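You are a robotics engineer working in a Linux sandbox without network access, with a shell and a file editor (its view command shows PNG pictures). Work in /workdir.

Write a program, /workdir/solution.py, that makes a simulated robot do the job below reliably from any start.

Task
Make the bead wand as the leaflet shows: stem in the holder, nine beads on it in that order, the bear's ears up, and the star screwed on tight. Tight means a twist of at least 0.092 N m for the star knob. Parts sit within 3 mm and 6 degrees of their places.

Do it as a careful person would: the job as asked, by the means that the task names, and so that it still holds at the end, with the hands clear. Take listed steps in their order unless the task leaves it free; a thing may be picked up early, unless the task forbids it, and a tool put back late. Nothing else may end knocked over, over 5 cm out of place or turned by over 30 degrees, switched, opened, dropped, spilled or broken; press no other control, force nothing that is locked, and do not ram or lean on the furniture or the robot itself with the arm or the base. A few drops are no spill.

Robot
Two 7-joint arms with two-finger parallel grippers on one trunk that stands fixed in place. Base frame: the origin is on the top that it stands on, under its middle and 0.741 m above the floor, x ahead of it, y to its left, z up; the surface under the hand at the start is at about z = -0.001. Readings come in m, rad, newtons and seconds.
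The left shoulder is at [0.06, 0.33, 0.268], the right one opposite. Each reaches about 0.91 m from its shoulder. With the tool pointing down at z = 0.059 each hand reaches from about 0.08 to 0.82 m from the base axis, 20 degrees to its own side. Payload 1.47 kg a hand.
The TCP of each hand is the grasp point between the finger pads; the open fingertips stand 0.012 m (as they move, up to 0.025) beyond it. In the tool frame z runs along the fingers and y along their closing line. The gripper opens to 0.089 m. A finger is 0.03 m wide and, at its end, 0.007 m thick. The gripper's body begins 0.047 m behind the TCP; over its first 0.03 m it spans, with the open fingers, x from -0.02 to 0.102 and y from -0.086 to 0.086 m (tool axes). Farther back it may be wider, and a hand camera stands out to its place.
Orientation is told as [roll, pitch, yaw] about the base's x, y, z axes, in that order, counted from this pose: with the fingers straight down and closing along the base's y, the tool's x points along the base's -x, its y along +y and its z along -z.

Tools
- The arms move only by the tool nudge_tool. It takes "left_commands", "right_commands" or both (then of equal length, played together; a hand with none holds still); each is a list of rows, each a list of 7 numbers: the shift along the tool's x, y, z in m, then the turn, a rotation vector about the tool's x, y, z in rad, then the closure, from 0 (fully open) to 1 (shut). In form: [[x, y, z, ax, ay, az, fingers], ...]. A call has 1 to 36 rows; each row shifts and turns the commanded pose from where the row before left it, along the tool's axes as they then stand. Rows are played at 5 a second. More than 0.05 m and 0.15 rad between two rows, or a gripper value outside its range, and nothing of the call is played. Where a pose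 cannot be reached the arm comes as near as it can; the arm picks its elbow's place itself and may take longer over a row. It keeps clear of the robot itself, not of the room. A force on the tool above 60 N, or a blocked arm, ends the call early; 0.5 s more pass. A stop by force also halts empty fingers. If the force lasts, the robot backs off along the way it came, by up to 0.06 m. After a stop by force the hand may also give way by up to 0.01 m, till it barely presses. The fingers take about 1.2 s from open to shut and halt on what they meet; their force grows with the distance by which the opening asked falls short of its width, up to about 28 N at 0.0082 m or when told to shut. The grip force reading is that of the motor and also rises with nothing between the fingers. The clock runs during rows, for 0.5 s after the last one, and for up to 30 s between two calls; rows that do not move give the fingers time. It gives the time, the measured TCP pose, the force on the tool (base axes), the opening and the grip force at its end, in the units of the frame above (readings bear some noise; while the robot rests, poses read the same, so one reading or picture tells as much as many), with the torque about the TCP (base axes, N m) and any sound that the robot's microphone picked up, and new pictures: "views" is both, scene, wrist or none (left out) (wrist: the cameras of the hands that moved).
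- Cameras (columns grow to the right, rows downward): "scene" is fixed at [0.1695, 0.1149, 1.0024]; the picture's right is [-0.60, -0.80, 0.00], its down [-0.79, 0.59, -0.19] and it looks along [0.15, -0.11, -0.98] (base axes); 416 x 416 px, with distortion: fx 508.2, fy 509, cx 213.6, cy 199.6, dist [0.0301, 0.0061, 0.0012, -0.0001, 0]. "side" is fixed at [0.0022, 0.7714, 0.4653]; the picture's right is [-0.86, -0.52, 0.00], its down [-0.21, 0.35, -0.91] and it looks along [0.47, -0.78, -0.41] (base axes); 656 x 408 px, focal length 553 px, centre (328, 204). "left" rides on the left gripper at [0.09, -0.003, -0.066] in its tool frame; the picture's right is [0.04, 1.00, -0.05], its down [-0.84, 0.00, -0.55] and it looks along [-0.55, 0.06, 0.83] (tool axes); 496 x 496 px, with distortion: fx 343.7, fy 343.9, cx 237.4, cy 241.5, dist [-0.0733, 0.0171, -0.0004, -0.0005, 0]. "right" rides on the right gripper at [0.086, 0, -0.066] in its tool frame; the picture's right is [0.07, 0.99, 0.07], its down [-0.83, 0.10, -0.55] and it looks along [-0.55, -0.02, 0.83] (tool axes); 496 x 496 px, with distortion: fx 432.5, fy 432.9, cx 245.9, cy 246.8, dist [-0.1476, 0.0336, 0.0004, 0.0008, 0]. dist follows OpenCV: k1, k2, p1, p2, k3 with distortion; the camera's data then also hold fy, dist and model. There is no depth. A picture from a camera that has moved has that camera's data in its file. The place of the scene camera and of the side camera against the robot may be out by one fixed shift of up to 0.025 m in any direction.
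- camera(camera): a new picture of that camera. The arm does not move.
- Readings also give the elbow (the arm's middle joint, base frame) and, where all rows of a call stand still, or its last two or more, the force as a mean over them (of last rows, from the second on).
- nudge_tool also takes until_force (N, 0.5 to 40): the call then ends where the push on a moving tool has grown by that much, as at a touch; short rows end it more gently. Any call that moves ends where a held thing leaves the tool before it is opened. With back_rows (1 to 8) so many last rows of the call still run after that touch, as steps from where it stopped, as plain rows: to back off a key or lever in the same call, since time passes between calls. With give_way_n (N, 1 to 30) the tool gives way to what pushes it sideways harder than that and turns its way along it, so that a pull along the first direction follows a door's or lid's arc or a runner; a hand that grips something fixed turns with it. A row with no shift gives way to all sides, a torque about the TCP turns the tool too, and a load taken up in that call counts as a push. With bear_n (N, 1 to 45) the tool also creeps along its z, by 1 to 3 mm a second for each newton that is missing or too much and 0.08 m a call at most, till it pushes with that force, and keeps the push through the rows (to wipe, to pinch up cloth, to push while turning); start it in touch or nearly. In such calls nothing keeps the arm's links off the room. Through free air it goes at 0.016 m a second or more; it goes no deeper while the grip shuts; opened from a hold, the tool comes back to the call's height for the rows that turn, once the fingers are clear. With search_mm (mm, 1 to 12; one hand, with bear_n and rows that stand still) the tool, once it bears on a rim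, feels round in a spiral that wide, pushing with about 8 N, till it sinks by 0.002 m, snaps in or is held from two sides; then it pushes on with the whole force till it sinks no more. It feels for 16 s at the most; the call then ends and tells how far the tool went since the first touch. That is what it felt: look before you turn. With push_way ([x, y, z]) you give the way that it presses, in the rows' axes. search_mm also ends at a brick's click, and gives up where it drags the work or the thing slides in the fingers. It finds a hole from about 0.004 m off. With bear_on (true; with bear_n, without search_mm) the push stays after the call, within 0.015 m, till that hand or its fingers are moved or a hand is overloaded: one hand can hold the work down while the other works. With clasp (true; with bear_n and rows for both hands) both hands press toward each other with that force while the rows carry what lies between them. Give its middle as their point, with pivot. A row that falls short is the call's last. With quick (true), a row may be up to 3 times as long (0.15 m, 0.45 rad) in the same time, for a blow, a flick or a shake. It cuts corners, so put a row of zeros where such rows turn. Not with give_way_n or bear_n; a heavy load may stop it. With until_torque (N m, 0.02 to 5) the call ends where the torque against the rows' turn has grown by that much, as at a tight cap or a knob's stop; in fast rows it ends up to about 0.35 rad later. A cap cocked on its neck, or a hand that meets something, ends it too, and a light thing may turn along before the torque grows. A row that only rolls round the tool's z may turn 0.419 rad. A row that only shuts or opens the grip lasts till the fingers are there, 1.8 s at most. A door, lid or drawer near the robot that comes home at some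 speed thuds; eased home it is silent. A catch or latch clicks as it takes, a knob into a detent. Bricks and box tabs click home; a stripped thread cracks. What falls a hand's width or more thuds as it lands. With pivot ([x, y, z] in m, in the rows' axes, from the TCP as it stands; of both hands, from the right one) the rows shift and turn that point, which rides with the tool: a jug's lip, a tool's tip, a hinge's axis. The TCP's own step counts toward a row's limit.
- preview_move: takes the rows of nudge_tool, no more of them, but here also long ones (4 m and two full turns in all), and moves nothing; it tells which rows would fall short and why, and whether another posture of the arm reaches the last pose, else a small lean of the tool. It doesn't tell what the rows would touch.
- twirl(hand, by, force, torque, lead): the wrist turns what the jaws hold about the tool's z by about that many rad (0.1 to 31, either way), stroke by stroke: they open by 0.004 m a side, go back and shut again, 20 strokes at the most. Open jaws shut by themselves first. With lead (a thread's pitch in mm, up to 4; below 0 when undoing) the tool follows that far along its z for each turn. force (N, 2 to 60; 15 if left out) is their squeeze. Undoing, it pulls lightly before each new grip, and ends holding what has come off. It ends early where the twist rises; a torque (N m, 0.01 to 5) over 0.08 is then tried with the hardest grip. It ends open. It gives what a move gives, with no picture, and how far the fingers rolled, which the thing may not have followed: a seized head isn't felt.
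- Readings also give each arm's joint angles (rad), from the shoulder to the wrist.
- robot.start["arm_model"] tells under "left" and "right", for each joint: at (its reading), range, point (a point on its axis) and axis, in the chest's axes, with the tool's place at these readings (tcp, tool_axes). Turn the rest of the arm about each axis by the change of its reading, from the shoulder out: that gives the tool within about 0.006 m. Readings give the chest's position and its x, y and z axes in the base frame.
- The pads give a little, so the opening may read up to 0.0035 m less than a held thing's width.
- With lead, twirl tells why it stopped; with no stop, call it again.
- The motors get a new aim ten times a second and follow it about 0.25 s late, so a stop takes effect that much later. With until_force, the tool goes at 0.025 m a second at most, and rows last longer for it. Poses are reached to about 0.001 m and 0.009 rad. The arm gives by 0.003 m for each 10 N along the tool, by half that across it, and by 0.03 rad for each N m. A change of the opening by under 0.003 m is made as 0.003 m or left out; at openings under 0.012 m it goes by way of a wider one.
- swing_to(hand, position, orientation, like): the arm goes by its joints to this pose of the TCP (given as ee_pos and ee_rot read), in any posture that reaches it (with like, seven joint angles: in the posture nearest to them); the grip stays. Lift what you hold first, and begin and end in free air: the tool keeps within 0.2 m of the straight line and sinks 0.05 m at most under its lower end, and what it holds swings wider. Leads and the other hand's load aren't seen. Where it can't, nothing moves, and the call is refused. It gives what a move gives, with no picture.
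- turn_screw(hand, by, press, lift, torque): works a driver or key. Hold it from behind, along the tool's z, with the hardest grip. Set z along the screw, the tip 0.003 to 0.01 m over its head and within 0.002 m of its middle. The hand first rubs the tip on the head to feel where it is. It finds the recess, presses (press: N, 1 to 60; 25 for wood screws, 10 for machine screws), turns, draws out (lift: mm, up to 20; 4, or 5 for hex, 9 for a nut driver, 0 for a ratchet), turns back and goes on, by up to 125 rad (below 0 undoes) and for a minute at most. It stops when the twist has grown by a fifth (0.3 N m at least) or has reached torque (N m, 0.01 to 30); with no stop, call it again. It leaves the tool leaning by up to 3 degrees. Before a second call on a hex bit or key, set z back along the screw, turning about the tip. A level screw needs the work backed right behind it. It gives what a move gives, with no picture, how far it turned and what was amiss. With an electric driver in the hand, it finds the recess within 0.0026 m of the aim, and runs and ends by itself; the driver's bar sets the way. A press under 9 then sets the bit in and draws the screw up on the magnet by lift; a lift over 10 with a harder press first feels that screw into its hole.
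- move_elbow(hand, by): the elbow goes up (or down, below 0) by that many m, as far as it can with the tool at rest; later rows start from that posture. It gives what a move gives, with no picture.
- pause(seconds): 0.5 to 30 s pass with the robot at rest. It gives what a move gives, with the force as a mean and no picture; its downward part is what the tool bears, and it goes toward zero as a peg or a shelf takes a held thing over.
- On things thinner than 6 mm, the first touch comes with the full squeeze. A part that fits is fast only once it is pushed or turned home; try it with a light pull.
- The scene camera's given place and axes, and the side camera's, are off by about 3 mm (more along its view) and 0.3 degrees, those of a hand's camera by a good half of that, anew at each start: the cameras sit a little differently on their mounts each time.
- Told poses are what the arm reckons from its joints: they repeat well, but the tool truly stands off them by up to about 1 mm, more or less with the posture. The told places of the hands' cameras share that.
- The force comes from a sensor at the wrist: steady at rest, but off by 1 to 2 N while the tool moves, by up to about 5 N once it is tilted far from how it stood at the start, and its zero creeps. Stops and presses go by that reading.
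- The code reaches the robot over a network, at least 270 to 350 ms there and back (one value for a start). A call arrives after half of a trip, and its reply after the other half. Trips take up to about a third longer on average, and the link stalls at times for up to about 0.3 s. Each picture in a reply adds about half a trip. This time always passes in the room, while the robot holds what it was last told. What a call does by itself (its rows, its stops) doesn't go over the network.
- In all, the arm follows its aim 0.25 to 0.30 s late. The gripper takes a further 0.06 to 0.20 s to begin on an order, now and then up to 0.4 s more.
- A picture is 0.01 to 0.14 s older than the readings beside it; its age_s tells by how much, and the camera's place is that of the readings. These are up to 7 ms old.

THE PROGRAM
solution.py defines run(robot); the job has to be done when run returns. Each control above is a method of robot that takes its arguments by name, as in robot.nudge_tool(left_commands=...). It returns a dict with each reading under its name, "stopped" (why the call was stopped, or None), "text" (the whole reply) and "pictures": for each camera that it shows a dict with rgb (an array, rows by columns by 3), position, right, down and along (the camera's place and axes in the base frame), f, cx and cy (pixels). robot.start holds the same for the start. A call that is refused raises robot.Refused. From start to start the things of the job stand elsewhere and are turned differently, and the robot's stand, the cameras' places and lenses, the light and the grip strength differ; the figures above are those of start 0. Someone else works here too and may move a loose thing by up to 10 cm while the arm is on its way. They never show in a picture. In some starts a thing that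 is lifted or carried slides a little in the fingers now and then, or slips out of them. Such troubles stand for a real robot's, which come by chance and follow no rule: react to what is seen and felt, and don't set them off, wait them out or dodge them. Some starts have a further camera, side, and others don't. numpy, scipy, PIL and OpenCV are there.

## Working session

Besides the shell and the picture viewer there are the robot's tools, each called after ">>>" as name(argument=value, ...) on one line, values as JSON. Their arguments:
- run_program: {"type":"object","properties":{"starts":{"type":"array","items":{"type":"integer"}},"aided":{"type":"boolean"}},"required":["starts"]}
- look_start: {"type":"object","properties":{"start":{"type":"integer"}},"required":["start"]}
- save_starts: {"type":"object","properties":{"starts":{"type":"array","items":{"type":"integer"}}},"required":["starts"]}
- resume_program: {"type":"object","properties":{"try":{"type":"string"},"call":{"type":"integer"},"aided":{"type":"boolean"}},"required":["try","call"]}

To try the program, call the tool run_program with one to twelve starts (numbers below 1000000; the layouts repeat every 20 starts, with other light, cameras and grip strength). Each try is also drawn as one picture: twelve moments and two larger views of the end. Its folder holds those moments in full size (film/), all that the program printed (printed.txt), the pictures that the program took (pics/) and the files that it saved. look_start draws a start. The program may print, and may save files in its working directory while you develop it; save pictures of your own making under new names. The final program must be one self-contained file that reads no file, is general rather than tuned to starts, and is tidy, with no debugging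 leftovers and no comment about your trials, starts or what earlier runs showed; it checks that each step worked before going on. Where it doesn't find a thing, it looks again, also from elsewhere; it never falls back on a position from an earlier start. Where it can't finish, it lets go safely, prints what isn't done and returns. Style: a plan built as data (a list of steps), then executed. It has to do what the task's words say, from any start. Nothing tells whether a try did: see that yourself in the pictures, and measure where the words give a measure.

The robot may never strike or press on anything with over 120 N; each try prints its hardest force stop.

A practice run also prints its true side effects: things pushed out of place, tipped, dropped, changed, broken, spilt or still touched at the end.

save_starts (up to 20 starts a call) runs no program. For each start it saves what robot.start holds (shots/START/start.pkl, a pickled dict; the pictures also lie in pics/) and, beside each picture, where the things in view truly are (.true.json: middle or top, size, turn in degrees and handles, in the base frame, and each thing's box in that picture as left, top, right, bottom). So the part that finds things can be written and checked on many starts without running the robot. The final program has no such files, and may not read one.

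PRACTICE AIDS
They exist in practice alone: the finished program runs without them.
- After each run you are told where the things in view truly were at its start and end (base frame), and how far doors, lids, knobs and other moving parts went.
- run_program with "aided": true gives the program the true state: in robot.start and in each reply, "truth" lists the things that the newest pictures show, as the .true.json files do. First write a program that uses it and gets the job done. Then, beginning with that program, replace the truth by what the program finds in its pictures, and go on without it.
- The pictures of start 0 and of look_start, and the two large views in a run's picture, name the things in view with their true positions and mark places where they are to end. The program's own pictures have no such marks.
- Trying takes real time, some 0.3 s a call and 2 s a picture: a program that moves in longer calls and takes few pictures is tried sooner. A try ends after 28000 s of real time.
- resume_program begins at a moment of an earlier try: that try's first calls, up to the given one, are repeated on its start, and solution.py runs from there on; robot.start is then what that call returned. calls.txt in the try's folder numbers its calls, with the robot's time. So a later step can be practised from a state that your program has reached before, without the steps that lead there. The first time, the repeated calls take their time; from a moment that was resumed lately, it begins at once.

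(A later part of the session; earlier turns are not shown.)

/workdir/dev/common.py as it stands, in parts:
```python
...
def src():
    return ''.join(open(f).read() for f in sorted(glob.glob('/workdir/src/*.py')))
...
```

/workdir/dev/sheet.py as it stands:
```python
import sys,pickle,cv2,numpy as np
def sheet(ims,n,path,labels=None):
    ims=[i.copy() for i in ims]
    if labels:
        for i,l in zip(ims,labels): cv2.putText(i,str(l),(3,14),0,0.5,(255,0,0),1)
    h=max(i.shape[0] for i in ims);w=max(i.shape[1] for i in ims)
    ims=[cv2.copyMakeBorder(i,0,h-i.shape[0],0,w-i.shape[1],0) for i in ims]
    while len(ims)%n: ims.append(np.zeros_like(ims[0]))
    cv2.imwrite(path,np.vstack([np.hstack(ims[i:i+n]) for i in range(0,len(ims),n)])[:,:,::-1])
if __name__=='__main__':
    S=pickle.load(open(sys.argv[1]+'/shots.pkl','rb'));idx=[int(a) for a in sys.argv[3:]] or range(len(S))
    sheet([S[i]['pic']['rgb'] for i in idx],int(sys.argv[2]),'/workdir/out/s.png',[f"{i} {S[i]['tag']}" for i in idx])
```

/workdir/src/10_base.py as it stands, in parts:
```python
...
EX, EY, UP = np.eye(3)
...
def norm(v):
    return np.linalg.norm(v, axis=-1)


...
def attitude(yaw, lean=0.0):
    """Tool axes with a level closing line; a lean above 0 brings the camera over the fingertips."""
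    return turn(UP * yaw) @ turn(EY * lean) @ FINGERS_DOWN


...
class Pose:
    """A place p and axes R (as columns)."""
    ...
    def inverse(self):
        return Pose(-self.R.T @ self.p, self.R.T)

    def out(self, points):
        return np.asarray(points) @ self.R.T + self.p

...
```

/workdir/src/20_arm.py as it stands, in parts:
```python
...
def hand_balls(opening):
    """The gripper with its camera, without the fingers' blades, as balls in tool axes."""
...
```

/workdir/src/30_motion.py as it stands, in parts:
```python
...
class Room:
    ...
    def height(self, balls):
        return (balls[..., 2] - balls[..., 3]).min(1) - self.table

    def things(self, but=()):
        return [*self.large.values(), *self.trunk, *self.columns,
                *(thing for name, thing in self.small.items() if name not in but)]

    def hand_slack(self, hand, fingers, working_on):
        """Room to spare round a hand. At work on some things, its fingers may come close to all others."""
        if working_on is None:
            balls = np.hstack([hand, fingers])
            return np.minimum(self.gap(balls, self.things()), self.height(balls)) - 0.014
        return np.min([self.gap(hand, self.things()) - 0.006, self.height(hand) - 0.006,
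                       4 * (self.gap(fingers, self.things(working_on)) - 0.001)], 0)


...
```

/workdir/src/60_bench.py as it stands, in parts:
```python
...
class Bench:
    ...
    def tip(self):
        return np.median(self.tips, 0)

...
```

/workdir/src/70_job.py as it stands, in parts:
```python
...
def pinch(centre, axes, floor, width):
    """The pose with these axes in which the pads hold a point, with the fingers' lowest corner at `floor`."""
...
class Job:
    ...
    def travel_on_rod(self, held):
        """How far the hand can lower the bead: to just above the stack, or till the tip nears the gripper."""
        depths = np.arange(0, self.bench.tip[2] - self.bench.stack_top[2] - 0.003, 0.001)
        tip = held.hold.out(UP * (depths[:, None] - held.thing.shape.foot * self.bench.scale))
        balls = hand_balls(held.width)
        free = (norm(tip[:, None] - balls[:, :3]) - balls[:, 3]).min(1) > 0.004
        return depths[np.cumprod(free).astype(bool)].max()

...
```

```bash
cd /workdir && cat src/50_parts.py
```

```text
# ------------------------------------------------------------------------------------------------
# The kit. Its sizes are those of a kit whose stem is 0.2 m long; the true scale is measured.
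# ------------------------------------------------------------------------------------------------

STEM_LENGTH = 0.2
HANDLE_LENGTH = 0.0615
HANDLE_RADIUS = 0.00693
SHOULDER = 0.0653
ROD_RADIUS = 0.0018
HOLDER_HEIGHT = 0.0315
SOCKET_DEPTH = 0.0245
FLANGE_HEIGHT = 0.005
FLANGE_RADIUS = 0.0275
BOSS_RADIUS = 0.015
SOCKET_RADIUS = 0.0084
HUB_RADIUS = 0.0064
STAR_CENTRE = 0.024
STAR_RADIUS = 0.0166
STAR_THICKNESS = 0.010


def hexagon(radius):
    return heading(np.arange(6) * np.pi / 3) * radius


def lathe(*profile):
    """Points on a round body with the given (radius, height) pairs."""
    return np.vstack([ring(UP * height, UP, radius, 32) for radius, height in profile])


def ball(radius):
    heights = np.linspace(-0.8, 0.8, 11)
    return lathe(*zip(radius * np.sqrt(1 - heights ** 2), radius * heights))


def star_parts():
    """The hub and the five points, about the star's middle; its faces look along y."""
    parts = [lathe((HUB_RADIUS, -STAR_CENTRE), (HUB_RADIUS, -0.011))]
    for point in np.pi / 2 + np.arange(5) * 2 * np.pi / 5:
        corners = heading(point + np.array([0, -1, 0, 1]) * np.pi / 5)[:, :2] * [[0], [0.52], [1], [0.52]]
        parts.append(slab(corners * STAR_RADIUS, -STAR_THICKNESS / 2, STAR_THICKNESS / 2)[:, [0, 2, 1]])
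    return parts


@dataclass(frozen=True, eq=False)
class Shape:
    """Convex parts about the middle, the half width that is gripped, and the reach down, up and all round."""
    parts: list
    half_width: float
    foot: float
    top: float
    reach: float


ROUND = Shape([ball(0.009)], 0.009, 0.0072, 0.0072, 0.009)
BEAR = Shape([ball(0.012)], 0.012, 0.0096, 0.0096, 0.0125)
RING = Shape([lathe((0.0078, -0.0048), (0.0085, -0.004), (0.0085, 0.004), (0.0078, 0.0048))],
             0.0085, 0.0048, 0.0048, 0.0095)
CUBE = Shape([np.vstack([np.array(signs) * (0.0064 + 0.0008 * np.eye(3))
                         for signs in itertools.product((-1, 1), repeat=3)])], 0.0072, 0.0072, 0.0072, 0.0105)
STAR = Shape(star_parts(), STAR_THICKNESS / 2, STAR_CENTRE, STAR_RADIUS, 0.024)
HANDLE = np.vstack([hexagon(0.0058), slab(hexagon(HANDLE_RADIUS)[:, :2], 0.001, HANDLE_LENGTH)])
COLLAR = lathe((0.0053, HANDLE_LENGTH), (0.0053, SHOULDER))
REST_HEIGHT = 0.0166
REST = [((-0.015, -0.03, 0.0), (0.015, -0.012, 0.134)), ((-0.015, -0.03, 0.011), (0.015, -0.002, 0.019)),
        ((-0.015, -0.03, 0.053), (0.015, -0.002, 0.061)), ((-0.015, -0.03, 0.111), (0.015, 0.003, 0.12))]
SHAPES = {"white": RING, "brown": BEAR, "red": CUBE, "yellow": CUBE, "blue": CUBE,
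          "orange": ROUND, "green": ROUND, "purple": ROUND, "pink": ROUND, "star": STAR}


@dataclass(eq=False)
class Thing:
    """A bead, known by its colour, or the star, or the stem; its z runs up the finished wand."""
    kind: str
    frame: Pose
    hue: float

    @property
    def shape(self):
        return SHAPES[self.kind]

    @property
    def place(self):
        return self.frame.p

    @property
    def axis(self):
        return self.frame.R[:, 2]


def blobs(mask, least):
    """The connected patches of a mask with their holes filled, each as an array of pixels."""
    labels, _ = ndimage.label(ndimage.binary_fill_holes(ndimage.binary_opening(mask)))
    for index, (rows, columns) in enumerate(ndimage.find_objects(labels), 1):
        pixels = np.argwhere(labels[rows, columns] == index)[:, ::-1] + (columns.start, rows.start)
        if len(pixels) >= least:
            yield pixels


def hue_of(picture, pixels):
    """The prevailing hue of the vivid ones among these pixels."""
    columns, rows = np.clip(np.round(pixels).astype(int), 0, picture.size - 1).T
    weight = picture.vivid[rows, columns] * picture.saturation[rows, columns]
    return np.degrees(np.angle(weight @ np.exp(1j * np.radians(picture.hue[rows, columns])))) % 360


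HUE_BANDS = {"pink": (312, 351), "red": (346, 374), "orange": (9, 35), "yellow": (35, 68),
             "green": (115, 175), "blue": (188, 230), "purple": (240, 290)}


def coloured_blobs(picture, least):
    for colour, (low, high) in HUE_BANDS.items():
        for pixels in blobs(picture.tinted((low + high) / 2, (high - low) / 2), least):
            yield colour, pixels


# ------------------------------------------------------------------------------------------------
# The leaflet. Places on it count in widths, to the right and up from the middle of its lower edge.
# ------------------------------------------------------------------------------------------------

LEAFLET_SLOPE = np.radians(60)
LEAFLET_HEIGHT = 0.72
PANELS = np.array([(-0.381 + 0.1897 * (i % 4), 0.526 - 0.2035 * (i // 4)) for i in range(12)])
BEAD_PANELS = PANELS[1:10]
LEAFLET_MARKS = [("yellow", (0.013, 0.146)), ("yellow", (0.383, 0.628)), ("pink", (0.383, 0.17))]


def on_leaflet(stand, spots, table):
    """Where spots on the leaflet lie; stand is its x, y, the bearing that it is read along, and its width."""
    x, y, yaw, width = np.moveaxis(np.asarray(stand, float), -1, 0)
    spots, ahead = np.asarray(spots, float), heading(yaw)
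    upward = ahead * np.cos(LEAFLET_SLOPE) + UP * np.sin(LEAFLET_SLOPE)
    origin = np.stack([x, y, np.full_like(x, table + 0.003)], -1)
    return origin + width[..., None] * (spots[..., :1] * np.cross(ahead, UP) + spots[..., 1:] * upward)


def find_leaflet(picture, table):
    """How many of the leaflet's drawings the picture shows, and how the leaflet stands."""
    seen = [(colour, pixels.mean(0), np.sqrt(len(pixels))) for colour, pixels in coloured_blobs(picture, 90)
            if picture.inside(pixels, 1).all()]
    if len(seen) < 4:
        return 0, None
    colours, middles, sizes = (np.array(column) for column in zip(*seen))
    spots = np.vstack([BEAD_PANELS, [spot for _, spot in LEAFLET_MARKS]])
    allowed = np.array([colours != ""] * 9 + [colours == colour for colour, _ in LEAFLET_MARKS])

    def misses(stands):
        points = on_leaflet(stands[:, None], spots, table)
        widths = stands[:, 3, None, None] / np.maximum(picture.pixel_size(points), 1e-5)[..., None]
        apart = norm(picture.project(points)[:, :, None] - middles) / widths
        return np.where(allowed & (sizes / widths > 0.04) & (sizes / widths < 0.14), apart, 1.0)

    stands = []
    for yaw, width, spot in itertools.product(np.arange(-0.6, 0.61, 0.05), np.arange(0.37, 0.48, 0.025), BEAD_PANELS):
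        offset = on_leaflet((0, 0, yaw, width), spot, table)
        stands += [(*(at - offset)[:2], yaw, width) for at in picture.on_plane(middles, offset)]
    stands = np.array([stand for stand in stands if 0.25 < stand[0] < 0.75 and abs(stand[1]) < 0.45])
    if not len(stands):
        return 0, None
    stand = stands[np.argmax(np.maximum(0, 1 - (misses(stands).min(2) / 0.05) ** 2).sum(1))]
    for bound in (0.05, 0.025):
        apart = misses(stand[None])[0]
        used = apart.min(1) < bound
        if used.sum() < 4:
            return 0, None
        goals = middles[apart.argmin(1)[used]]
        stand = optimize.least_squares(lambda s: (picture.project(on_leaflet(s, spots[used], table)) - goals).ravel(),
                                       stand, loss="soft_l1").x
    return int((misses(stand[None])[0].min(1) < 0.025).sum()), stand


def read_panel(picture, stand, panel, table):
    """The kind of bead that a panel shows, or None where the picture doesn't tell."""
    def pixels(offsets):
        return picture.project(on_leaflet(stand, panel + np.array(list(offsets)), table))

    def grid(xs, ys):
        return pixels(itertools.product(xs, ys))

    if not picture.clear(grid((-0.07, 0, 0.07), (-0.05, 0, 0.05))).all():
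        return None
    middle = grid(np.linspace(-0.033, 0.033, 9), np.linspace(-0.033, 0.003, 7))
    paper = np.median(sample(picture.colour, grid((-0.072, 0.072), np.linspace(-0.03, 0.03, 9))), 0)
    inks = cv2.cvtColor(np.float32([sample(picture.colour, middle) / paper]), cv2.COLOR_RGB2HSV)[0]
    coloured = inks[:, 1] > 0.25
    if coloured.mean() < 0.1:
        return "white" if np.median(inks[:, 2]) > 1.04 else None
    if coloured.mean() < 0.35:
        return None
    hue = np.degrees(np.angle(np.exp(1j * np.radians(inks[coloured, 0])).sum()))
    corners = sample(picture.colour, grid((-0.037, 0.037), (-0.037, 0.037))) / paper
    sides = sample(picture.colour, grid((-0.049, 0.049), (-0.005, 0.005))) / paper
    square = np.ptp(corners, axis=1).mean() > np.ptp(sides, axis=1).mean()
    muzzle = np.mean(inks[:, 1] < 0.6 * np.percentile(inks[:, 1], 85)) > 0.15
    shape = BEAR if muzzle else CUBE if square else ROUND
    return min(HUES, key=lambda kind: abs(wrap(HUES[kind] - hue, 360)) + 15 * (SHAPES[kind] is not shape))


def leaflet_solid(stand, table):
    corners = on_leaflet(stand, [(-0.51, 0), (0.51, 0), (0, LEAFLET_HEIGHT)], table)
    ahead = heading(stand[2])
    right, face = np.cross(ahead, UP), UP * np.cos(LEAFLET_SLOPE) - ahead * np.sin(LEAFLET_SLOPE)
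    return Solid(np.array([-right, right, UP, face]), corners[[0, 1, 2, 0]] + 0.003 * face)


# ------------------------------------------------------------------------------------------------
# Finding the parts
# ------------------------------------------------------------------------------------------------

def pale_blobs(picture, table):
    """The plain patches that are lighter than the table round them and end at a sharp edge."""
    span = int(0.035 * picture.focal[0] / (picture.camera.p[2] - table)) * 2 + 1
    light = cv2.GaussianBlur(picture.light, (0, 0), 1.0)
    around = cv2.medianBlur(np.clip(light * 100, 0, 255).astype(np.uint8), int(np.clip(span, 15, 201))) / 100
    for pixels in blobs((light > 1.1 * around + 0.02) & (picture.saturation < 0.25), 40):
        if len(pixels) < 5000:
            rim, normals = along_edge(cv2.convexHull(pixels)[:, 0].astype(float))
            if np.percentile(sample(light, rim - 2 * normals) / sample(light, rim + 2.5 * normals), 25) > 1.12:
                yield "white", pixels


def along_edge(corners):
    """Evenly spaced points on a convex polygon, and the outward normals there."""
    side, share, normals = walk_round(corners)
    return corners[side] * (1 - share) + np.roll(corners, -1, 0)[side] * share, normals


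def spot_things(picture, table, scale):
    """The beads and the star that a picture shows whole on the table."""
    things = []
    for kind, pixels in sorted([*coloured_blobs(picture, 40), *pale_blobs(picture, table)], key=lambda b: -len(b[1])):
        ray = picture.rays(pixels.mean(0))
        if ray[2] > -0.5 or not picture.inside(pixels, 1).all() or picture.clear(pixels).mean() < 0.99:
            continue
        place = picture.on_plane(pixels.mean(0), UP * (table + 0.008))
        facing = picture.on_plane(cv2.convexHull(pixels)[:, 0], place, ray) - place
        facing = np.float32(facing @ ring(0, ray, 1, 4)[:2].T * 1000 / scale)
        width, span = 2 * np.sqrt(cv2.contourArea(facing) / np.pi), 2 * cv2.minEnclosingCircle(facing)[1]
        solid = len(pixels) / max(cv2.contourArea(cv2.convexHull(pixels)), 1)
        hue = hue_of(picture, pixels)
        if kind in ("pink", "red"):
            strength = np.median(picture.saturation[pixels[:, 1], pixels[:, 0]])
            kind = "red" if (strength - 0.56) / 0.1 + wrap(hue - 350, 360) / 8 > 0 else "pink"
        if kind in ("red", "orange") and width > 21:
            kind = "brown"
        if kind == "yellow" and span > 28.5:
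            kind = "star"
        least, most = {"star": (19, 45), "brown": (21, 29), "white": (11, 22)}.get(kind, (13, 22))
        slim, full = (1.8, 0.6) if kind == "star" else (1.55, 0.85)
        if (least < width < most and span < slim * width and solid > full
                and all(norm(level(place - other.place)) > 0.01 for other in things)):
            height = scale * (HUB_RADIUS if kind == "star" else SHAPES[kind].foot)
            things.append(Thing(kind, Pose(picture.on_plane(pixels.mean(0), UP * (table + height)), np.eye(3)), hue))
    return things


def lying(place, angle, pitch=0.0):
    """The frame of a thing whose z points along a bearing, with its x level and its y up."""
    along, across = slanted(angle, np.pi / 2 - pitch), heading(angle + np.pi / 2)
    return Pose(np.asarray(place), np.column_stack([across, np.cross(along, across), along]))


def spot_stem(picture, table):
    """The frame of the lying stem and the hue of its pink handle, or None."""
    for pixels in blobs(picture.tinted(336, 24), 150):
        if not picture.clear(pixels, 1).all() or picture.rays(pixels.mean(0))[2] > -0.5:
            continue
        points = picture.on_plane(pixels, UP * (table + REST_HEIGHT))
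        middle = points.mean(0)
        _, spread, axes = np.linalg.svd(points - middle, full_matrices=False)
        length, width = spread[:2] * np.sqrt(12 / len(points))
        if 0.05 < length < 0.095 and 0.009 < width < 0.026:
            collar_and_rest = [(length / 2 + 0.003, 0)] * 4 + list(
                itertools.product(length * np.linspace(0.7, 1.3, 6), (-0.008, 0.008)))
            colour = [sample(picture.saturation * picture.tinted(35, 30),
                             picture.project(middle + way * np.array(collar_and_rest) @ axes[:2])).sum()
                      for way in (1, -1)]
            along = axes[0] * (1 if colour[0] > colour[1] else -1)
            return lying(middle - along * length / 2, bearing(along)), hue_of(picture, pixels)
    return None


def fit_stem(pictures, stem, hue, scale, rise=0.0):
    """The frame of the lying stem, up to `rise` higher or lower than thought, and the share of edges found."""
    views = [(picture, picture.tint(hue), [HANDLE * scale]) for picture in pictures]
    values, found = fit_outlines(views, lambda values: lying(values[:3], values[3]), [*stem.p, bearing(stem.R[:, 2])],
                                 [0.02, 0.02, rise, 0.3], (16, 12, 8, 4, 2), bleed=1)
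    return lying(values[:3], values[3]), found


def slid(hold, about, values):
    """A held thing's frame after a slide along the tool's axes and a turn between the pads."""
    return hold.turned(EY * values[3], hold.out(about)).shifted(values[:3])


def fit_held_stem(picture, hold, hue, scale):
    """Where the stem is in the fingers, from its collar and the end of its handle."""
    picture.hidden[:] = 0
    shaded = copy.copy(picture)
    shaded.hidden = picture.cover((picture.tool @ hold).out(scale * lathe((0.011, 0.036), (0.016, 0.07))))
    views = [(shaded, picture.tint(hue), [HANDLE * scale]), (picture, picture.tint(48), [COLLAR * scale])]
    values, found = fit_outlines(views, lambda values: picture.tool @ slid(hold, UP * 0.04, values), np.zeros(4),
                                 [0.0003, 0.0003, 0.004, 0.1], (14, 10, 6, 3, 2), bleed=1)
    return slid(hold, UP * 0.04, values), found


def stances(shape):
    """The ways of resting on the table that differ in outline: axes, and the height of the middle."""
    turns = {CUBE: bearings(12)[:3], STAR: bearings(12)[:6]}.get(shape, [0.0])
    result = [(turn(UP * angle), shape.foot) for angle in turns]
    if shape is STAR:
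        result += [(lying(0, angle, -0.05).R, 0.0056) for angle in bearings(15)]
    if shape is RING:
        result += [(lying(0, angle).R, shape.half_width) for angle in bearings(12)[:6]]
    return result


def fit_thing(picture, thing, table, scale, options):
    """A thing on the table in that stance which fits its outline best, and the share of edges found."""
    image = np.log(picture.colour + 0.3) if thing.kind == "white" else picture.tint(thing.hue)
    parts = [part * scale for part in thing.shape.parts]
    best = (thing, 0.0)
    for axes, height in options:
        def place(values):
            return Pose(np.r_[values[:2], table + height * scale], turn(UP * values[2]) @ axes)

        bulk = axes @ np.mean([part.mean(0) for part in parts], 0)
        start = picture.on_plane(picture.project(thing.place), UP * (table + height * scale) + bulk) - bulk
        values, found = fit_outlines([(picture, image, parts)], place, [*start[:2], 0], [0.01, 0.01, 2], bleed=0.6)
        if found > best[1] + 0.02:
            best = (Thing(thing.kind, place(values), thing.hue), found)
    return best


def hole_contrast(picture, thing, axis, scale):
    """How clearly the picture shows the dark mouth of a hole that runs through a bead along this axis."""
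    facing = axis @ unit(picture.camera.p - thing.place)
    if abs(facing) < 0.4:
        return 0.0
    mouth = thing.place + np.sign(facing) * axis * thing.shape.foot * scale
    inner, outer = (sample(picture.value, picture.project(ring(mouth, axis, radius * scale, 10)))
                    for radius in (0.001, 0.0044))
    return max(0.0, 1 - inner.mean() / np.percentile(outer, 20))


def fit_held_bead(picture, thing, hold, scale):
    """Where a bead is in the fingers, from its outline and the rim of its hole."""
    image, shape = np.sqrt(picture.colour), thing.shape
    views = [(picture, image, [shape.parts[0] * scale])]
    values, found = fit_outlines(views, lambda shift: picture.tool @ hold.shifted(shift), np.zeros(3),
                                 [0.002, 0.0003, 0.002], (12, 8, 5, 3, 2), 0.02, bleed=1)
    return hold.shifted(values), found


def spot_tip(picture, near):
    """The line of sight to the glinting end of the rod, or None."""
    size = 0.0008 / picture.pixel_size(near)
    pale = np.log(picture.colour.min(2) + 0.2)
    offsets = np.array(list(itertools.product(np.linspace(-6, 6, 61), repeat=2))) * size
    pixels = picture.project(near) + offsets[norm(offsets) <= 6 * size]
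    pixels = pixels[picture.clear(pixels, 8)]
    if not len(pixels):
        return None
    pale = cv2.GaussianBlur(pale, (0, 0), 0.5 * size)
    around = sample(pale, pixels[:, None] + 2.1 * size * heading(bearings(12))[:, :2])
    glint = sample(pale, pixels) - around.mean(1) - 0.5 * around.std(1)
    return picture.rays(pixels[glint.argmax()]) if glint.max() > 0.12 else None


def shows_colour(picture, kind, centre, radius):
    """Whether the picture has a bead's colour all over that disc."""
    toward = unit(picture.camera.p - centre)
    pixels = picture.project(np.vstack([ring(centre, toward, share * radius, 24) for share in (0.35, 0.55, 0.7, 0.8)]))
    coloured = picture.saturation > 0.22
    if kind == "white":
        return sample(coloured.astype(np.uint8), pixels).mean() < 0.2
    return sample((coloured & (np.abs(wrap(picture.hue - HUES[kind], 360)) < 24)).astype(np.uint8), pixels).mean() > 0.45


def holder_score(picture, places, scale):
    """How much the picture looks like the holder at each of these places on the table."""
    light, score = np.log(cv2.GaussianBlur(picture.light, (0, 0), 0.8) + 0.05), 0
    around = heading(np.linspace(0, 2 * np.pi, 24, endpoint=False))
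    for radius, height in ((FLANGE_RADIUS, FLANGE_HEIGHT), (BOSS_RADIUS, HOLDER_HEIGHT), (0.0072, HOLDER_HEIGHT)):
        steps = radius + np.array([-0.002, 0, 0.002])[:, None, None, None]
        pixels = picture.project(places[:, None] + scale * (UP * height + around * steps))
        shades = sample(light, pixels)
        step = shades[0] - shades[2] if radius == FLANGE_RADIUS else np.ptp(shades, axis=0)
        plain = picture.clear(pixels[1]) & (sample(picture.saturation, pixels[0]) < 0.25)
        score = score + np.mean(np.clip(step / 0.25, -1, 1) * plain, 1) * (2 if radius == FLANGE_RADIUS else 1)
    return score / 4


def spot_holder(picture, near, within):
    """The likeliest place and scale of the holder near a place on the table, and how sure that is."""
    best = (-1.0, near, 1.0)
    for span, step in ((within, 0.003), (0.004, 0.001)):
        offsets = np.arange(-span, span + 1e-6, step)
        places = best[1] + np.array(list(itertools.product(offsets, offsets, [0])))
        places = places[picture.clear(picture.project(places))]
        for scale in np.arange(0.96, 1.27, 0.06) if len(places) else ():
            scores = holder_score(picture, places, scale)
            if scores.max() > best[0]:
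                best = (scores.max(), places[scores.argmax()], scale)
    return best


def fit_holder(pictures, foot, scale):
    """The middle of the socket's mouth, the bearing of its corners, the scale, and the share of edges found."""
    def place(values):
        return Pose(values[:3], turn(UP * values[3]) * values[4])

    rims = [[ring(0, UP, BOSS_RADIUS - 0.0005)], [ring(UP * (FLANGE_HEIGHT - HOLDER_HEIGHT), UP, FLANGE_RADIUS)]]
    views = [(picture, picture.light, rim) for picture in pictures for rim in rims]
    values, _ = fit_outlines(views, place, [*(foot + UP * HOLDER_HEIGHT * scale), 0, scale], [0.01] * 3 + [1, 0.2],
                             (10, 8, 5, 3))
    angles = np.radians(np.arange(0, 360, 5))
    circle = values[:3] + heading(angles) * 0.94 * SOCKET_RADIUS * values[4]
    shade = sum(sample(picture.light, picture.project(circle)) for picture in pictures)
    values[3] = np.angle(-shade @ np.exp(6j * angles)) / 6
    views += [(picture, -picture.light, [hexagon(SOCKET_RADIUS)]) for picture in pictures]
    values, found = fit_outlines(views, place, values, [0.01] * 3 + [1, 0.2], (2.5, 2, 2))
    return values[:3], values[3], values[4], found
```

```bash
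cd /workdir && cat dev/hooks.py dev/main.py dev/ex8.py dev/common.py dev/sh.py dev/sf.py; ls runs | tail -20
```

```text
# ---- development hooks ----
import pickle, time
np.set_printoptions(precision=4,suppress=True,linewidth=170)
class Spy:
    def __init__(s,robot,verbose=True):
        s._r=robot;s.start=robot.start;s.Refused=robot.Refused;s.log=[];s.truth=list(robot.start.get('truth') or []);s.n=0;s.verbose=verbose;s.tag='';s.last={}
    def __getattr__(s,name):
        f=getattr(s._r,name)
        def g(**k):
            try: r=f(**k)
            except s.Refused as e:
                print('   !! refused',name,e);raise
            s.n+=1
            if r.get('truth'): s.truth=r['truth']
            s.last.update({a:b for a,b in r.items() if a not in('pictures','truth')})
            s.log.append(dict(n=s.n,name=name,args=k,reply=r,tag=s.tag,last=dict(s.last)))
            extra=[l for l in r['text'].split('\n') if not l.startswith(('left_','right_','chest','time','taken','left joints allow','right joints allow','stops so far','hardest'))]
            if s.verbose and (extra or r['stopped']): print(f'   [{s.n}] {name}',' | '.join(extra)[:400])
            if name=='swing_to' and not r['stopped'] and np.abs(np.array(r[k['hand']+'_joint angles'])-k['like']).max()>.15: print('   !! posture differs',k['like'],r[k['hand']+'_joint angles'])
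            return r
        return g
    def save(s): pickle.dump(dict(start=s.start,log=s.log,fits=_fits),open('log.pkl','wb'))
_fits=[]
_fit_outlines=fit_outlines
def fit_outlines(views,place,guess,leeway,*a,**k):
    v,f=_fit_outlines(views,place,guess,leeway,*a,**k)
    import sys
    rec=dict(by=sys._getframe(1).f_code.co_name,values=v,guess=np.array(guess),found=f,views=[])
    for P,im,parts in views:
        rec['views'].append((float(P.rgb[::7,::7].sum()),[P.project(place(x).out(outline(P,place(x),parts)[0])) for x in (np.array(guess,float),v)]))
    _fits.append(rec);return v,f
_run=run;_carry=carry_out;_spy=None;_job=None;_notes=[]
def note(*a): _notes.append(f'[{_spy.n}] '+' '.join(str(x) for x in a))
def carry_out(job,step):
    global _job
    _job=job;_spy.tag=step.name;r=_carry(job,step);note('STEP',step.name,r,_spy.last.get('time'));return r
def trace(cls,name,fmt):
    f=getattr(cls,name)
    def g(self,*a,**k):
        old=_spy.tag;_spy.tag=name
        try: r=f(self,*a,**k)
        finally: _spy.tag=old
        if fmt: note(name,fmt(self,a,r))
        return r
    setattr(cls,name,g)
def mm(v): return np.round(np.asarray(v)*1e3,1).tolist()
def true_near(p,word=''):
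    T=[t for t in _spy.truth if word in t['name']]
    return min(T,key=lambda t:norm(t['centre']-p)) if T else None
def held_txt(J,a,r):
    h=J.held;F=J.body.pose(h.hand)@h.hold;c=F.out(UP*.1*J.bench.scale) if h.thing.kind=='stem' else F.p
    t=true_near(c,'stem' if h.thing.kind=='stem' else '')
    return f"{h.thing.kind} hold {mm(h.hold.p)} lean {np.degrees(upright_lean(h.hold.R[:,2])):.1f} found {_fits[-1]['found']:.2f} open {J.body.opening(h.hand)}"+(f" err {mm((c-t['centre'])@J.body.pose(h.hand).R)} tilt {np.degrees(np.arccos(np.clip(F.R[2,2],-1,1))):.0f} true {t['tilt']}" if t else '')
trace(Job,'measure_held_bead',held_txt);trace(Job,'measure_held_stem',held_txt)
trace(Job,'take',lambda J,a,r:f"{a[0]} {r.hand} cost {r.way.cost:.1f} at {mm(r.thing.place)} axis {r.thing.axis.round(2)} hold {mm(r.hold.p)} w {r.width} table {J.room.table:.4f}")
trace(Job,'lower_bead',lambda J,a,r:r);trace(Job,'turn_over',None);trace(Job,'insert_stem',None);trace(Job,'let_go',None)
trace(Bench,'measure_tip',lambda B,a,r:f"{mm(r-B.tips[0])} n {len(B.tips)} last {mm(B.tips[-1]-B.tips[0])}")
trace(Bench,'find_holder',lambda B,a,r:f"{mm(B.socket.p)} scale {B.scale:.3f} table {B.room.table:.4f} found {_fits[-1]['found']:.2f}")
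trace(Bench,'read_leaflet',lambda B,a,r:r);trace(Bench,'examine',lambda B,a,r:(a[0],r and mm(r.place)));trace(Bench,'bead_sits',lambda B,a,r:r)
trace(Bench,'stem_stands',lambda B,a,r:(r,mm(_fits[-1]['values']-_fits[-1]['guess']),round(_fits[-1]['found'],2)))
def run(robot):
    global _spy
    _spy=Spy(robot,verbose=False)
    try: _run(_spy)
    finally:
        for e in _spy.log:
            r=e['reply'];extra=[l for l in r['text'].split('\n') if not l.startswith(('left_','right_','chest','time','taken','left joints allow','right joints allow','stops so far','hardest'))]
            if extra: _notes.append(f"[{e['n']}]    ({e['tag']}) {e['name']} "+' | '.join(extra)[:220].replace('; the commanded pose now lies on the row\'s line, as far along as the tool got',''))
        _notes.sort(key=lambda l:int(l[1:l.index(']')]));open('notes.txt','w').write('\n'.join(_notes)+'\n');_spy.save()
_ss=Job.screw_star
def show(b,h,names,tag):
    note(tag,b.pose(h).p,'open',b.opening(h),'F',b.reading[h+'_ft_force'],b.reading[h+'_wrist_torque'],[(t['name'][:6],t['centre'],t['yaw'],t['tilt']) for t in _spy.truth if any(n in t['name'] for n in names)])
def ss(J):
    held=_ss(J);b=J.body;B=J.bench;h=held.hand;hold=held.hold;_spy.tag='screw';B.shoot(h)
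    hub=hold.out(-UP*STAR_CENTRE*B.scale);ways=[]
    for yaw in bearings(16):
        P=pose_with(hub,B.tip,attitude(yaw));ways.append(Way(h,[P.shifted(UP*.03),P]+[P.turned(-UP*a,B.tip) for a in (.8,1.6,2.4,3.2)],.045))
    w=b.begin(ways,'tip',WAND);P=w.poses[1];note(w.posture,hub)
    b.move(h,P.shifted(UP*.008));B.shoot(h)
    J.feel(h,P.shifted(-UP*.012),3,.001);B.shoot(h);show(b,h,['star','stem'],'on tip');note(b.pose(h).p-P.p)
    for stroke in range(20):
        T=[]
        for i in range(4):
            b.play(h,[[0,0,0,0,0,np.pi/16]]*4,bear_n=3,until_torque=.1);T.append((b.reading[h+'_wrist_torque'][2],b.reading[h+'_ft_force'][2]))
            if b.reading['stopped']: break
        stop=b.reading['stopped'];B.shoot(h);show(b,h,['star','stem'],str(T))
        if stop: break
        b.grip(h,.046);b.play(h,[[0,0,0,0,0,-np.pi/8]]*8);b.grip(h,0)
    for i in range(16):
        b.play(h,[[0,0,0,0,0,.08]]);B.shoot(h);show(b,h,['star','stem'],'more %.3f'%b.reading[h+'_ee_rot'][2])
    J.release();b.move(h,b.aim[h].shifted(UP*.06))
Job.screw_star=ss
import pickle, numpy as np, cv2, json, glob
np.set_printoptions(precision=4,suppress=True,linewidth=170)
def load(s): return pickle.load(open(f'/workdir/shots/{s}/start.pkl','rb'))
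def truth(s):
    T={}
    for f in glob.glob(f'/workdir/shots/{s}/pics/*.true.json'):
        for t in json.load(open(f))['things']:
            T[(t['name'],tuple(t['centre']))]=t
    return [t for k,t in sorted(T.items())]
from sheet import sheet
def src():
    return ''.join(open(f).read() for f in sorted(glob.glob('/workdir/src/*.py')))
def runlog(name):
    d=glob.glob(f'/workdir/runs/{name}')[0];return pickle.load(open(d+'/log.pkl','rb'))
def pics(L): return [(e,c,p) for e in L['log'] for c,p in e['reply'].get('pictures',{}).items()]
def draw(picture,curves,centre=None,r=248,size=400,gamma=1):
    if centre is None: centre=picture.size/2
    k=size/(2*r);M=np.array([[k,0,size/2-k*centre[0]],[0,k,size/2-k*centre[1]]])
    im=cv2.warpAffine((255*(picture.rgb/255)**gamma).astype(np.uint8),M,(size,size),flags=cv2.INTER_CUBIC)
    for c in curves:
        for p in np.reshape(c,(-1,2)):
            q=M@[*p,1]
            if np.abs(q).max()<5000: cv2.circle(im,(int(round(q[0])),int(round(q[1]))),0 if len(c)>8 else 2,(0,255,255),-1)
    return im
class Replay:
    """Stands in for the robot: gives logged pictures."""
    def __init__(s,L): s.start=L['start'];s.L=L;s.e=None
    def camera(s,camera): return s.e['reply']
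def bench(G,name):
    L=runlog(name);r=Replay(L);b=G['Body'](r);B=G['Bench'](b);out=[]
    for e in L['log']:
        b.reading.update(e['last'])
        if e['name']=='camera' and e['args']['camera'] in('left','right'):
            r.e=e;P=B.shoot(e['args']['camera']);P.e=e;P.hand=e['args']['camera'];P.tag=e['tag'];P.n=e['n'];out.append(P)
    return B,out
from common import *
import sys
# sh.py run ncols size [filter: call numbers or tags]
L=runlog(sys.argv[1]);n=int(sys.argv[2]);size=int(sys.argv[3]);sel=sys.argv[4:]
def ok(e):
    if not sel: return True
    for s in sel:
        if '-' in s and s[0].isdigit():
            a,b=s.split('-')
            if int(a)<=e['n']<=int(b): return True
        elif s==str(e['n']) or (not s.isdigit() and s in e['tag']): return True
P=[(e,c,p) for e,c,p in pics(L) if ok(e)]
def fit(im):
    k=size/max(im.shape[:2]);return cv2.resize(im,None,fx=k,fy=k,interpolation=cv2.INTER_AREA)
sheet([fit(p['rgb']) for e,c,p in P],n,'/workdir/out/s.png',[f"{e['n']} {e['tag']}" for e,c,p in P])
print(len(P))
from common import *
import sys
# sf.py runglob by ncols size [calls a-b]
ims=[];lab=[]
for d in sorted(glob.glob('/workdir/runs/'+sys.argv[1])):
    L=pickle.load(open(d+'/log.pkl','rb'));size=int(sys.argv[4])
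    K={float(p['rgb'].astype(np.float32)[::7,::7].sum()):(e,p) for e,c,p in pics(L)}
    best={}
    for f in L['fits']:
        if not any(b in f['by'] for b in sys.argv[2].split(',')): continue
        for key in {k for k,_ in f['views']}:
            if key in K and ((key,f['by']) not in best or f['found']>best[key,f['by']]['found']): best[key,f['by']]=f
    for (key,_),f in best.items():
        e,p=K[key]
        if len(sys.argv)>5 and not int(sys.argv[5].split('-')[0])<=e['n']<=int(sys.argv[5].split('-')[1]): continue
        g=np.vstack([c[0] for k,c in f['views'] if k==key]);v=np.vstack([c[1] for k,c in f['views'] if k==key])
        a=np.vstack([g,v])
        if not len(a): a=np.array([[0,0],[496,496]])
        c=(a.min(0)+a.max(0))/2;r=np.ptp(a,axis=0).max()*.6+8;k=size/(2*r)
        M=np.array([[k,0,size/2-k*c[0]],[0,k,size/2-k*c[1]]])
        im=cv2.warpAffine((255*(p['rgb']/255)**.75).astype(np.uint8),M,(size,size),flags=cv2.INTER_CUBIC)
        for q in g[::3]: cv2.circle(im,tuple(np.round(M@[*q,1]).astype(int).tolist()),0,(255,0,0),-1)
        for q in v[::2]: cv2.circle(im,tuple(np.round(M@[*q,1]).astype(int).tolist()),1,(0,255,255),-1)
        ims.append(im);lab.append(f"{d.split('start')[1]}:{e['n']} {f['found']:.2f}")
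sheet(ims,int(sys.argv[3]),'/workdir/out/s.png',lab);print(len(ims))
003_start0
004_start1
005_start10
005_start17
005_start18
005_start5
006_start0
007_start0
007_start1
007_start2
007_start6
008_start0
008_start6
009_start0
010_start0
010_start5
```

View /workdir/start0/pics/000_side.png

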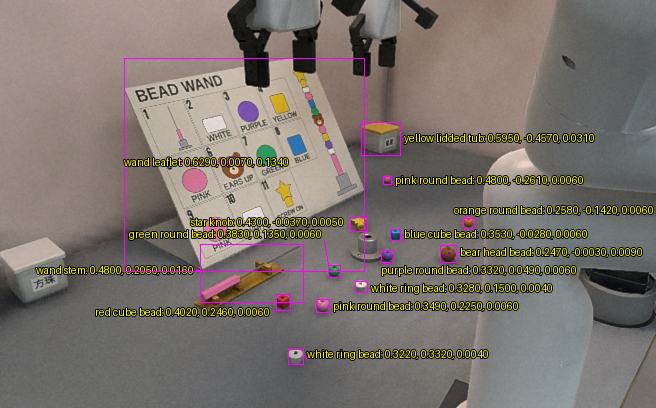

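```bash
cd /workdir && cat runs/010_start0/notes.txt | head -40 && python - <<'E'
import sys;sys.path.insert(0,'dev')
from common import *
exec(src())
for w,foot in((.018,.005),(.0155,.0075),(.025,.01),(.03,.0115)):
  for lean in (.9,.8,.65,.45,.2):
    g=pinch(np.array([0,0,foot]),attitude(0,lean),.0012,w);hold=g.inverse()@Pose(np.array([0,0,foot]),np.eye(3))
    d=np.arange(0,.12,.001);tip=hold.out(UP*(d[:,None]-foot));b=hand_balls(w)
    gap=(norm(tip[:,None]-b[:,:3])-b[:,3]).min(1)
    print(w,lean,hold.p,[d[np.cumprod(gap>m).astype(bool)].max() for m in(.004,.011,.02)])
E
```

```text
[5] read_leaflet ['white', 'purple', 'yellow', 'pink', 'brown', 'green', 'blue', 'pink', 'white']
[5] STEP read the leaflet True 13.1
[12] find_holder [369.0, 48.4, 32.5] scale 1.037 table -0.0001 found 0.75
[12] STEP find the holder True 30.8
[22] STEP look over the bench True 50.3
[36] measure_held_stem stem hold [-30.2, -0.0, 37.6] lean 65.6 found 0.94 open 0.0141 err [-0.1, 0.2, 1.3] tilt 91 true 90
[39] measure_held_stem stem hold [-30.0, -0.1, 38.7] lean 64.9 found 0.94 open 0.0141 err [-0.7, -0.3, 1.4] tilt 1 true 1
[45]    (put the stem in the holder) nudge_tool stopped in row 5 (left hand): the force on the tool changed by as much as was asked
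[50] stem_stands (True, [0.0, -0.1, -1.5], np.float64(0.97))
[50] STEP put the stem in the holder True 103.0
[52] examine ('white', [328.3, 149.0, 4.8])
[57]    (take) nudge_tool stopped in row 24 (left hand): the force on the tool changed by as much as was asked
[60] take white left cost 1.0 at [328.3, 149.3, 4.4] axis [0. 0. 1.] hold [-11.1, 0.0, 21.3] w 0.0166 table -0.0006
[61] measure_held_bead white hold [-12.1, 0.0, 21.3] lean 45.6 found 0.96 open 0.0166 err [-0.2, 0.2, -0.1] tilt 0 true 0
[64]    (let_go) nudge_tool stopped in row 24 (left hand): the force on the tool changed by as much as was asked
[70] bead_sits False
[73] examine ('white', [321.6, 331.7, 4.4])
[81] take white left cost 1.3 at [321.7, 332.0, 4.4] axis [0. 0. 1.] hold [-11.9, 0.0, 22.1] w 0.0176 table -0.0006
[82] measure_held_bead white hold [-11.8, 0.0, 23.4] lean 45.8 found 0.98 open 0.0176 err [1.2, -0.4, 1.0] tilt 0 true 0
[85]    (let_go) nudge_tool stopped in row 24 (left hand): the force on the tool changed by as much as was asked
[92] bead_sits False
[94] examine ('white', [327.6, 148.4, 4.4])
[102] take white left cost 1.1 at [328.3, 148.4, 4.4] axis [0. 0. 1.] hold [-11.9, -0.0, 22.2] w 0.0173 table -0.0006
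[103] measure_held_bead white hold [-12.5, -0.0, 22.6] lean 45.9 found 0.96 open 0.0173 err [-0.3, -0.2, -0.4] tilt 0 true 0
[106]    (let_go) nudge_tool stopped in row 24 (left hand): the force on the tool changed by as much as was asked
[113] bead_sits False
[118] examine ('white', [328.5, 147.6, 4.4])
[126] take white left cost 1.2 at [328.9, 147.6, 4.4] axis [0. 0. 1.] hold [-12.8, 0.0, 22.0] w 0.0163 table -0.0006
[127] measure_held_bead white hold [-12.5, 0.0, 21.8] lean 46.0 found 1.00 open 0.0163 err [0.5, 0.2, -0.6] tilt 0 true 0
[130]    (let_go) nudge_tool stopped in row 24 (left hand): the force on the tool changed by as much as was asked
[136] bead_sits False
[140] examine ('white', [329.0, 146.3, 4.4])
[148] take white left cost 1.2 at [328.7, 146.4, 4.4] axis [0. 0. 1.] hold [-12.7, 0.0, 21.8] w 0.0163 table -0.0006
[149] measure_held_bead white hold [-12.5, 0.0, 21.4] lean 45.9 found 0.98 open 0.0163 err [0.7, 0.0, -0.8] tilt 0 true 0
[152]    (let_go) nudge_tool stopped in row 24 (left hand): the force on the tool changed by as much as was asked
[158] bead_sits False
[160] examine ('white', [321.7, 331.6, 4.4])
[168] take white left cost 1.3 at [321.5, 331.8, 4.4] axis [0. 0. 1.] hold [-11.7, -0.0, 22.2] w 0.0173 table -0.0006
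[169] measure_held_bead white hold [-11.5, 0.0, 22.1] lean 45.8 found 0.96 open 0.0173 err [0.1, 0.2, -0.3] tilt 0 true 0
[172]    (let_go) nudge_tool stopped in row 24 (left hand): the force on the tool changed by as much as was asked
0.018 0.9 [-0.0126  0.      0.0212] [np.float64(0.11900000000000001), np.float64(0.11900000000000001), np.float64(0.026000000000000002)]
0.018 0.8 [-0.0123  0.      0.0216] [np.float64(0.11900000000000001), np.float64(0.11800000000000001), np.float64(0.024)]
0.018 0.65 [-0.0116  0.      0.0221] [np.float64(0.11900000000000001), np.float64(0.11900000000000001), np.float64(0.022)]
0.018 0.45 [-0.0099  0.      0.0227] [np.float64(0.08), np.float64(0.035), np.float64(0.021)]
0.018 0.2 [-0.0027  0.      0.0235] [np.float64(0.067), np.float64(0.033), np.float64(0.02)]
0.0155 0.9 [-0.011   0.      0.0191] [np.float64(0.11900000000000001), np.float64(0.11900000000000001), np.float64(0.024)]
0.0155 0.8 [-0.0106  0.      0.0198] [np.float64(0.11900000000000001), np.float64(0.11800000000000001), np.float64(0.023)]
0.0155 0.65 [-0.0096  0.      0.0205] [np.float64(0.11900000000000001), np.float64(0.041), np.float64(0.022)]
0.0155 0.45 [-0.007   0.      0.0213] [np.float64(0.09), np.float64(0.034), np.float64(0.021)]
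0.0155 0.2 [-0.      0.      0.0215] [np.float64(0.068), np.float64(0.032), np.float64(0.02)]
0.025 0.9 [-0.0094  0.      0.017 ] [np.float64(0.11900000000000001), np.float64(0.11900000000000001), np.float64(0.03)]
0.025 0.8 [-0.0088  0.      0.0179] [np.float64(0.11900000000000001), np.float64(0.117), np.float64(0.028)]
0.025 0.65 [-0.0075  0.      0.0188] [np.float64(0.11900000000000001), np.float64(0.11900000000000001), np.float64(0.027)]
0.025 0.45 [-0.0042  0.      0.0198] [np.float64(0.11900000000000001), np.float64(0.07200000000000001), np.float64(0.026000000000000002)]
0.025 0.2 [0.     0.     0.0188] [np.float64(0.068), np.float64(0.04), np.float64(0.024)]
0.03 0.9 [-0.0085  0.      0.0156] [np.float64(0.11900000000000001), np.float64(0.11900000000000001), np.float64(0.109)]
0.03 0.8 [-0.0078  0.      0.0166] [np.float64(0.11900000000000001), np.float64(0.117), np.float64(0.034)]
0.03 0.65 [-0.0063  0.      0.0177] [np.float64(0.11900000000000001), np.float64(0.11900000000000001), np.float64(0.031)]
0.03 0.45 [-0.0024  0.      0.0188] [np.float64(0.11900000000000001), np.float64(0.074), np.float64(0.03)]
0.03 0.2 [0.     0.     0.0171] [np.float64(0.067), np.float64(0.059000000000000004), np.float64(0.026000000000000002)]
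```

```bash
cd /workdir && python - <<'E'
import re
p='src/30_motion.py';s=open(p).read()
s=s.replace('''        return np.min([self.gap(hand, self.things()) - 0.006, self.height(hand) - 0.006,
                       4 * (self.gap(fingers, self.things(working_on)) - 0.001)], 0)''','''        others = self.things(working_on)
        return np.min([self.gap(hand, others) - 0.006, self.height(hand) - 0.006, 15 * self.gap(hand, self.things()),
                       4 * (self.gap(fingers, others) - 0.001)], 0)''')
open(p,'w').write(s)
p='src/70_job.py';s=open(p).read()
s=s.replace("balls[:, 3]).min(1) > 0.004","balls[:, 3]).min(1) > 0.006")
open(p,'w').write(s)
p='dev/hooks.py';s=open(p).read()
s='\n'.join(l for l in s.split('\n') if 'posture differs' not in l)
open(p,'w').write(s)
E
cat src/*.py dev/hooks.py dev/main.py dev/ex8.py > solution.py
```

```text
(no output)
```

>>> run_program(starts=[0,3], aided=true)

```text
start 0: the program ran to its end; ended at 673 s after 335 calls; force stops 0; side effects: none; picture: runs/011_start0/film.png
truly, at the start (base frame, m): wand stem middle [0.48, 0.205, 0.016], turned -5.0 degrees; white ring bead middle [0.322, 0.332, 0.004], turned 7.0 degrees; purple round bead middle [0.332, 0.049, 0.006], turned -154.0 degrees; yellow cube bead middle [0.195, -0.117, 0.006], turned 55.0 degrees; pink round bead middle [0.349, 0.225, 0.006], turned 83.0 degrees; bear head bead middle [0.247, -0.003, 0.009], turned -62.0 degrees; green round bead middle [0.383, 0.135, 0.006], turned 154.0 degrees; blue cube bead middle [0.353, -0.028, 0.006], turned -56.0 degrees; pink round bead middle [0.48, -0.261, 0.006], turned 77.0 degrees; white ring bead middle [0.328, 0.15, 0.004], turned -42.0 degrees; star knob middle [0.43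, -0.037, 0.005], turned 38.0 degrees; wand leaflet middle [0.629, 0.007, 0.134], turned -99.0 degrees; red cube bead middle [0.402, 0.246, 0.006], turned -98.0 degrees; orange round bead middle [0.258, -0.142, 0.006], turned -139.0 degrees; yellow lidded tub middle [0.595, -0.457, 0.031], turned -106.0 degrees
truly, at the end (base frame, m): wand stem middle [0.369, 0.048, 0.111], turned 80.0 degrees; white ring bead middle [0.369, 0.049, 0.2], turned -64.0 degrees; purple round bead middle [0.368, 0.049, 0.092], turned -169.0 degrees; pink round bead middle [0.369, 0.049, 0.122], turned 103.0 degrees; bear head bead middle [0.369, 0.048, 0.14], turned -67.0 degrees; green round bead middle [0.369, 0.048, 0.158], turned 151.0 degrees; blue cube bead middle [0.369, 0.048, 0.173], turned -67.0 degrees; pink round bead middle [0.369, 0.049, 0.188], turned 102.0 degrees; white ring bead middle [0.369, 0.049, 0.08], turned -49.0 degrees; star knob middle [0.23, -0.057, 0.02], turned -119.0 degrees; red cube bead middle [0.402, 0.246, 0.006], turned -98.0 degrees; orange round bead middle [0.258, -0.142, 0.006], turned -139.0 degrees
   !! refused swing_to it found no way there; nothing moved
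screw the star on tight: no free way to the star part
The bead wand is finished.

start 3: the program ran to its end; ended at 620 s after 306 calls; force stops 0; side effects: none; picture: runs/011_start3/film.png
truly, at the start (base frame, m): wand stem middle [0.392, 0.171, 0.012], turned 3.0 degrees; white ring bead middle [0.259, 0.012, -0.002], turned -144.0 degrees; purple round bead middle [0.297, -0.112, 0.001], turned 134.0 degrees; yellow cube bead middle [0.29, -0.275, 0.001], turned 9.0 degrees; pink round bead middle [0.247, 0.084, 0.001], turned 6.0 degrees; bear head bead middle [0.379, 0.338, 0.004], turned -79.0 degrees; green round bead middle [0.37, 0.006, 0.001], turned -143.0 degrees; blue cube bead middle [0.209, 0.342, 0.001], turned 37.0 degrees; pink round bead middle [0.428, 0.037, 0.001], turned -151.0 degrees; white ring bead middle [0.309, -0.352, -0.002], turned -73.0 degrees; star knob middle [0.353, -0.318, -0.001], turned -95.0 degrees; wand leaflet middle [0.568, 0.026, 0.119], turned -89.0 degrees; red cube bead middle [0.296, 0.192, 0.001], turned -89.0 degrees; orange round bead middle [0.257, -0.2, 0.001], turned -104.0 degrees; white lidded tub middle [0.617, 0.421, 0.022], turned -78.0 degrees; yellow lidded tub middle [0.642, -0.441, 0.022], turned -98.0 degrees
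truly, at the end (base frame, m): wand stem middle [0.314, -0.001, 0.116], turned -88.0 degrees; white ring bead middle [0.314, -0.001, 0.081], turned -115.0 degrees; purple round bead middle [0.313, -0.001, 0.095], turned 153.0 degrees; yellow cube bead middle [0.314, -0.001, 0.112], turned -68.0 degrees; pink round bead middle [0.313, -0.001, 0.129], turned 29.0 degrees; bear head bead middle [0.314, 0.0, 0.148], turned -124.0 degrees; green round bead middle [0.314, -0.001, 0.168], turned -153.0 degrees; blue cube bead middle [0.314, -0.001, 0.184], turned 67.0 degrees; pink round bead middle [0.314, -0.001, 0.201], turned 165.0 degrees; white ring bead middle [0.314, -0.001, 0.215], turned -114.0 degrees; star knob middle [0.347, -0.341, 0.016], turned -30.0 degrees; orange round bead middle [0.257, -0.2, 0.001], turned -104.0 degrees; red cube bead middle [0.296, 0.192, 0.001], turned -89.0 degrees
put the stem in the holder: the arm fell short of its aim
   !! refused swing_to it found no way there; nothing moved
screw the star on tight: no free way to the star part
The bead wand is finished.
```

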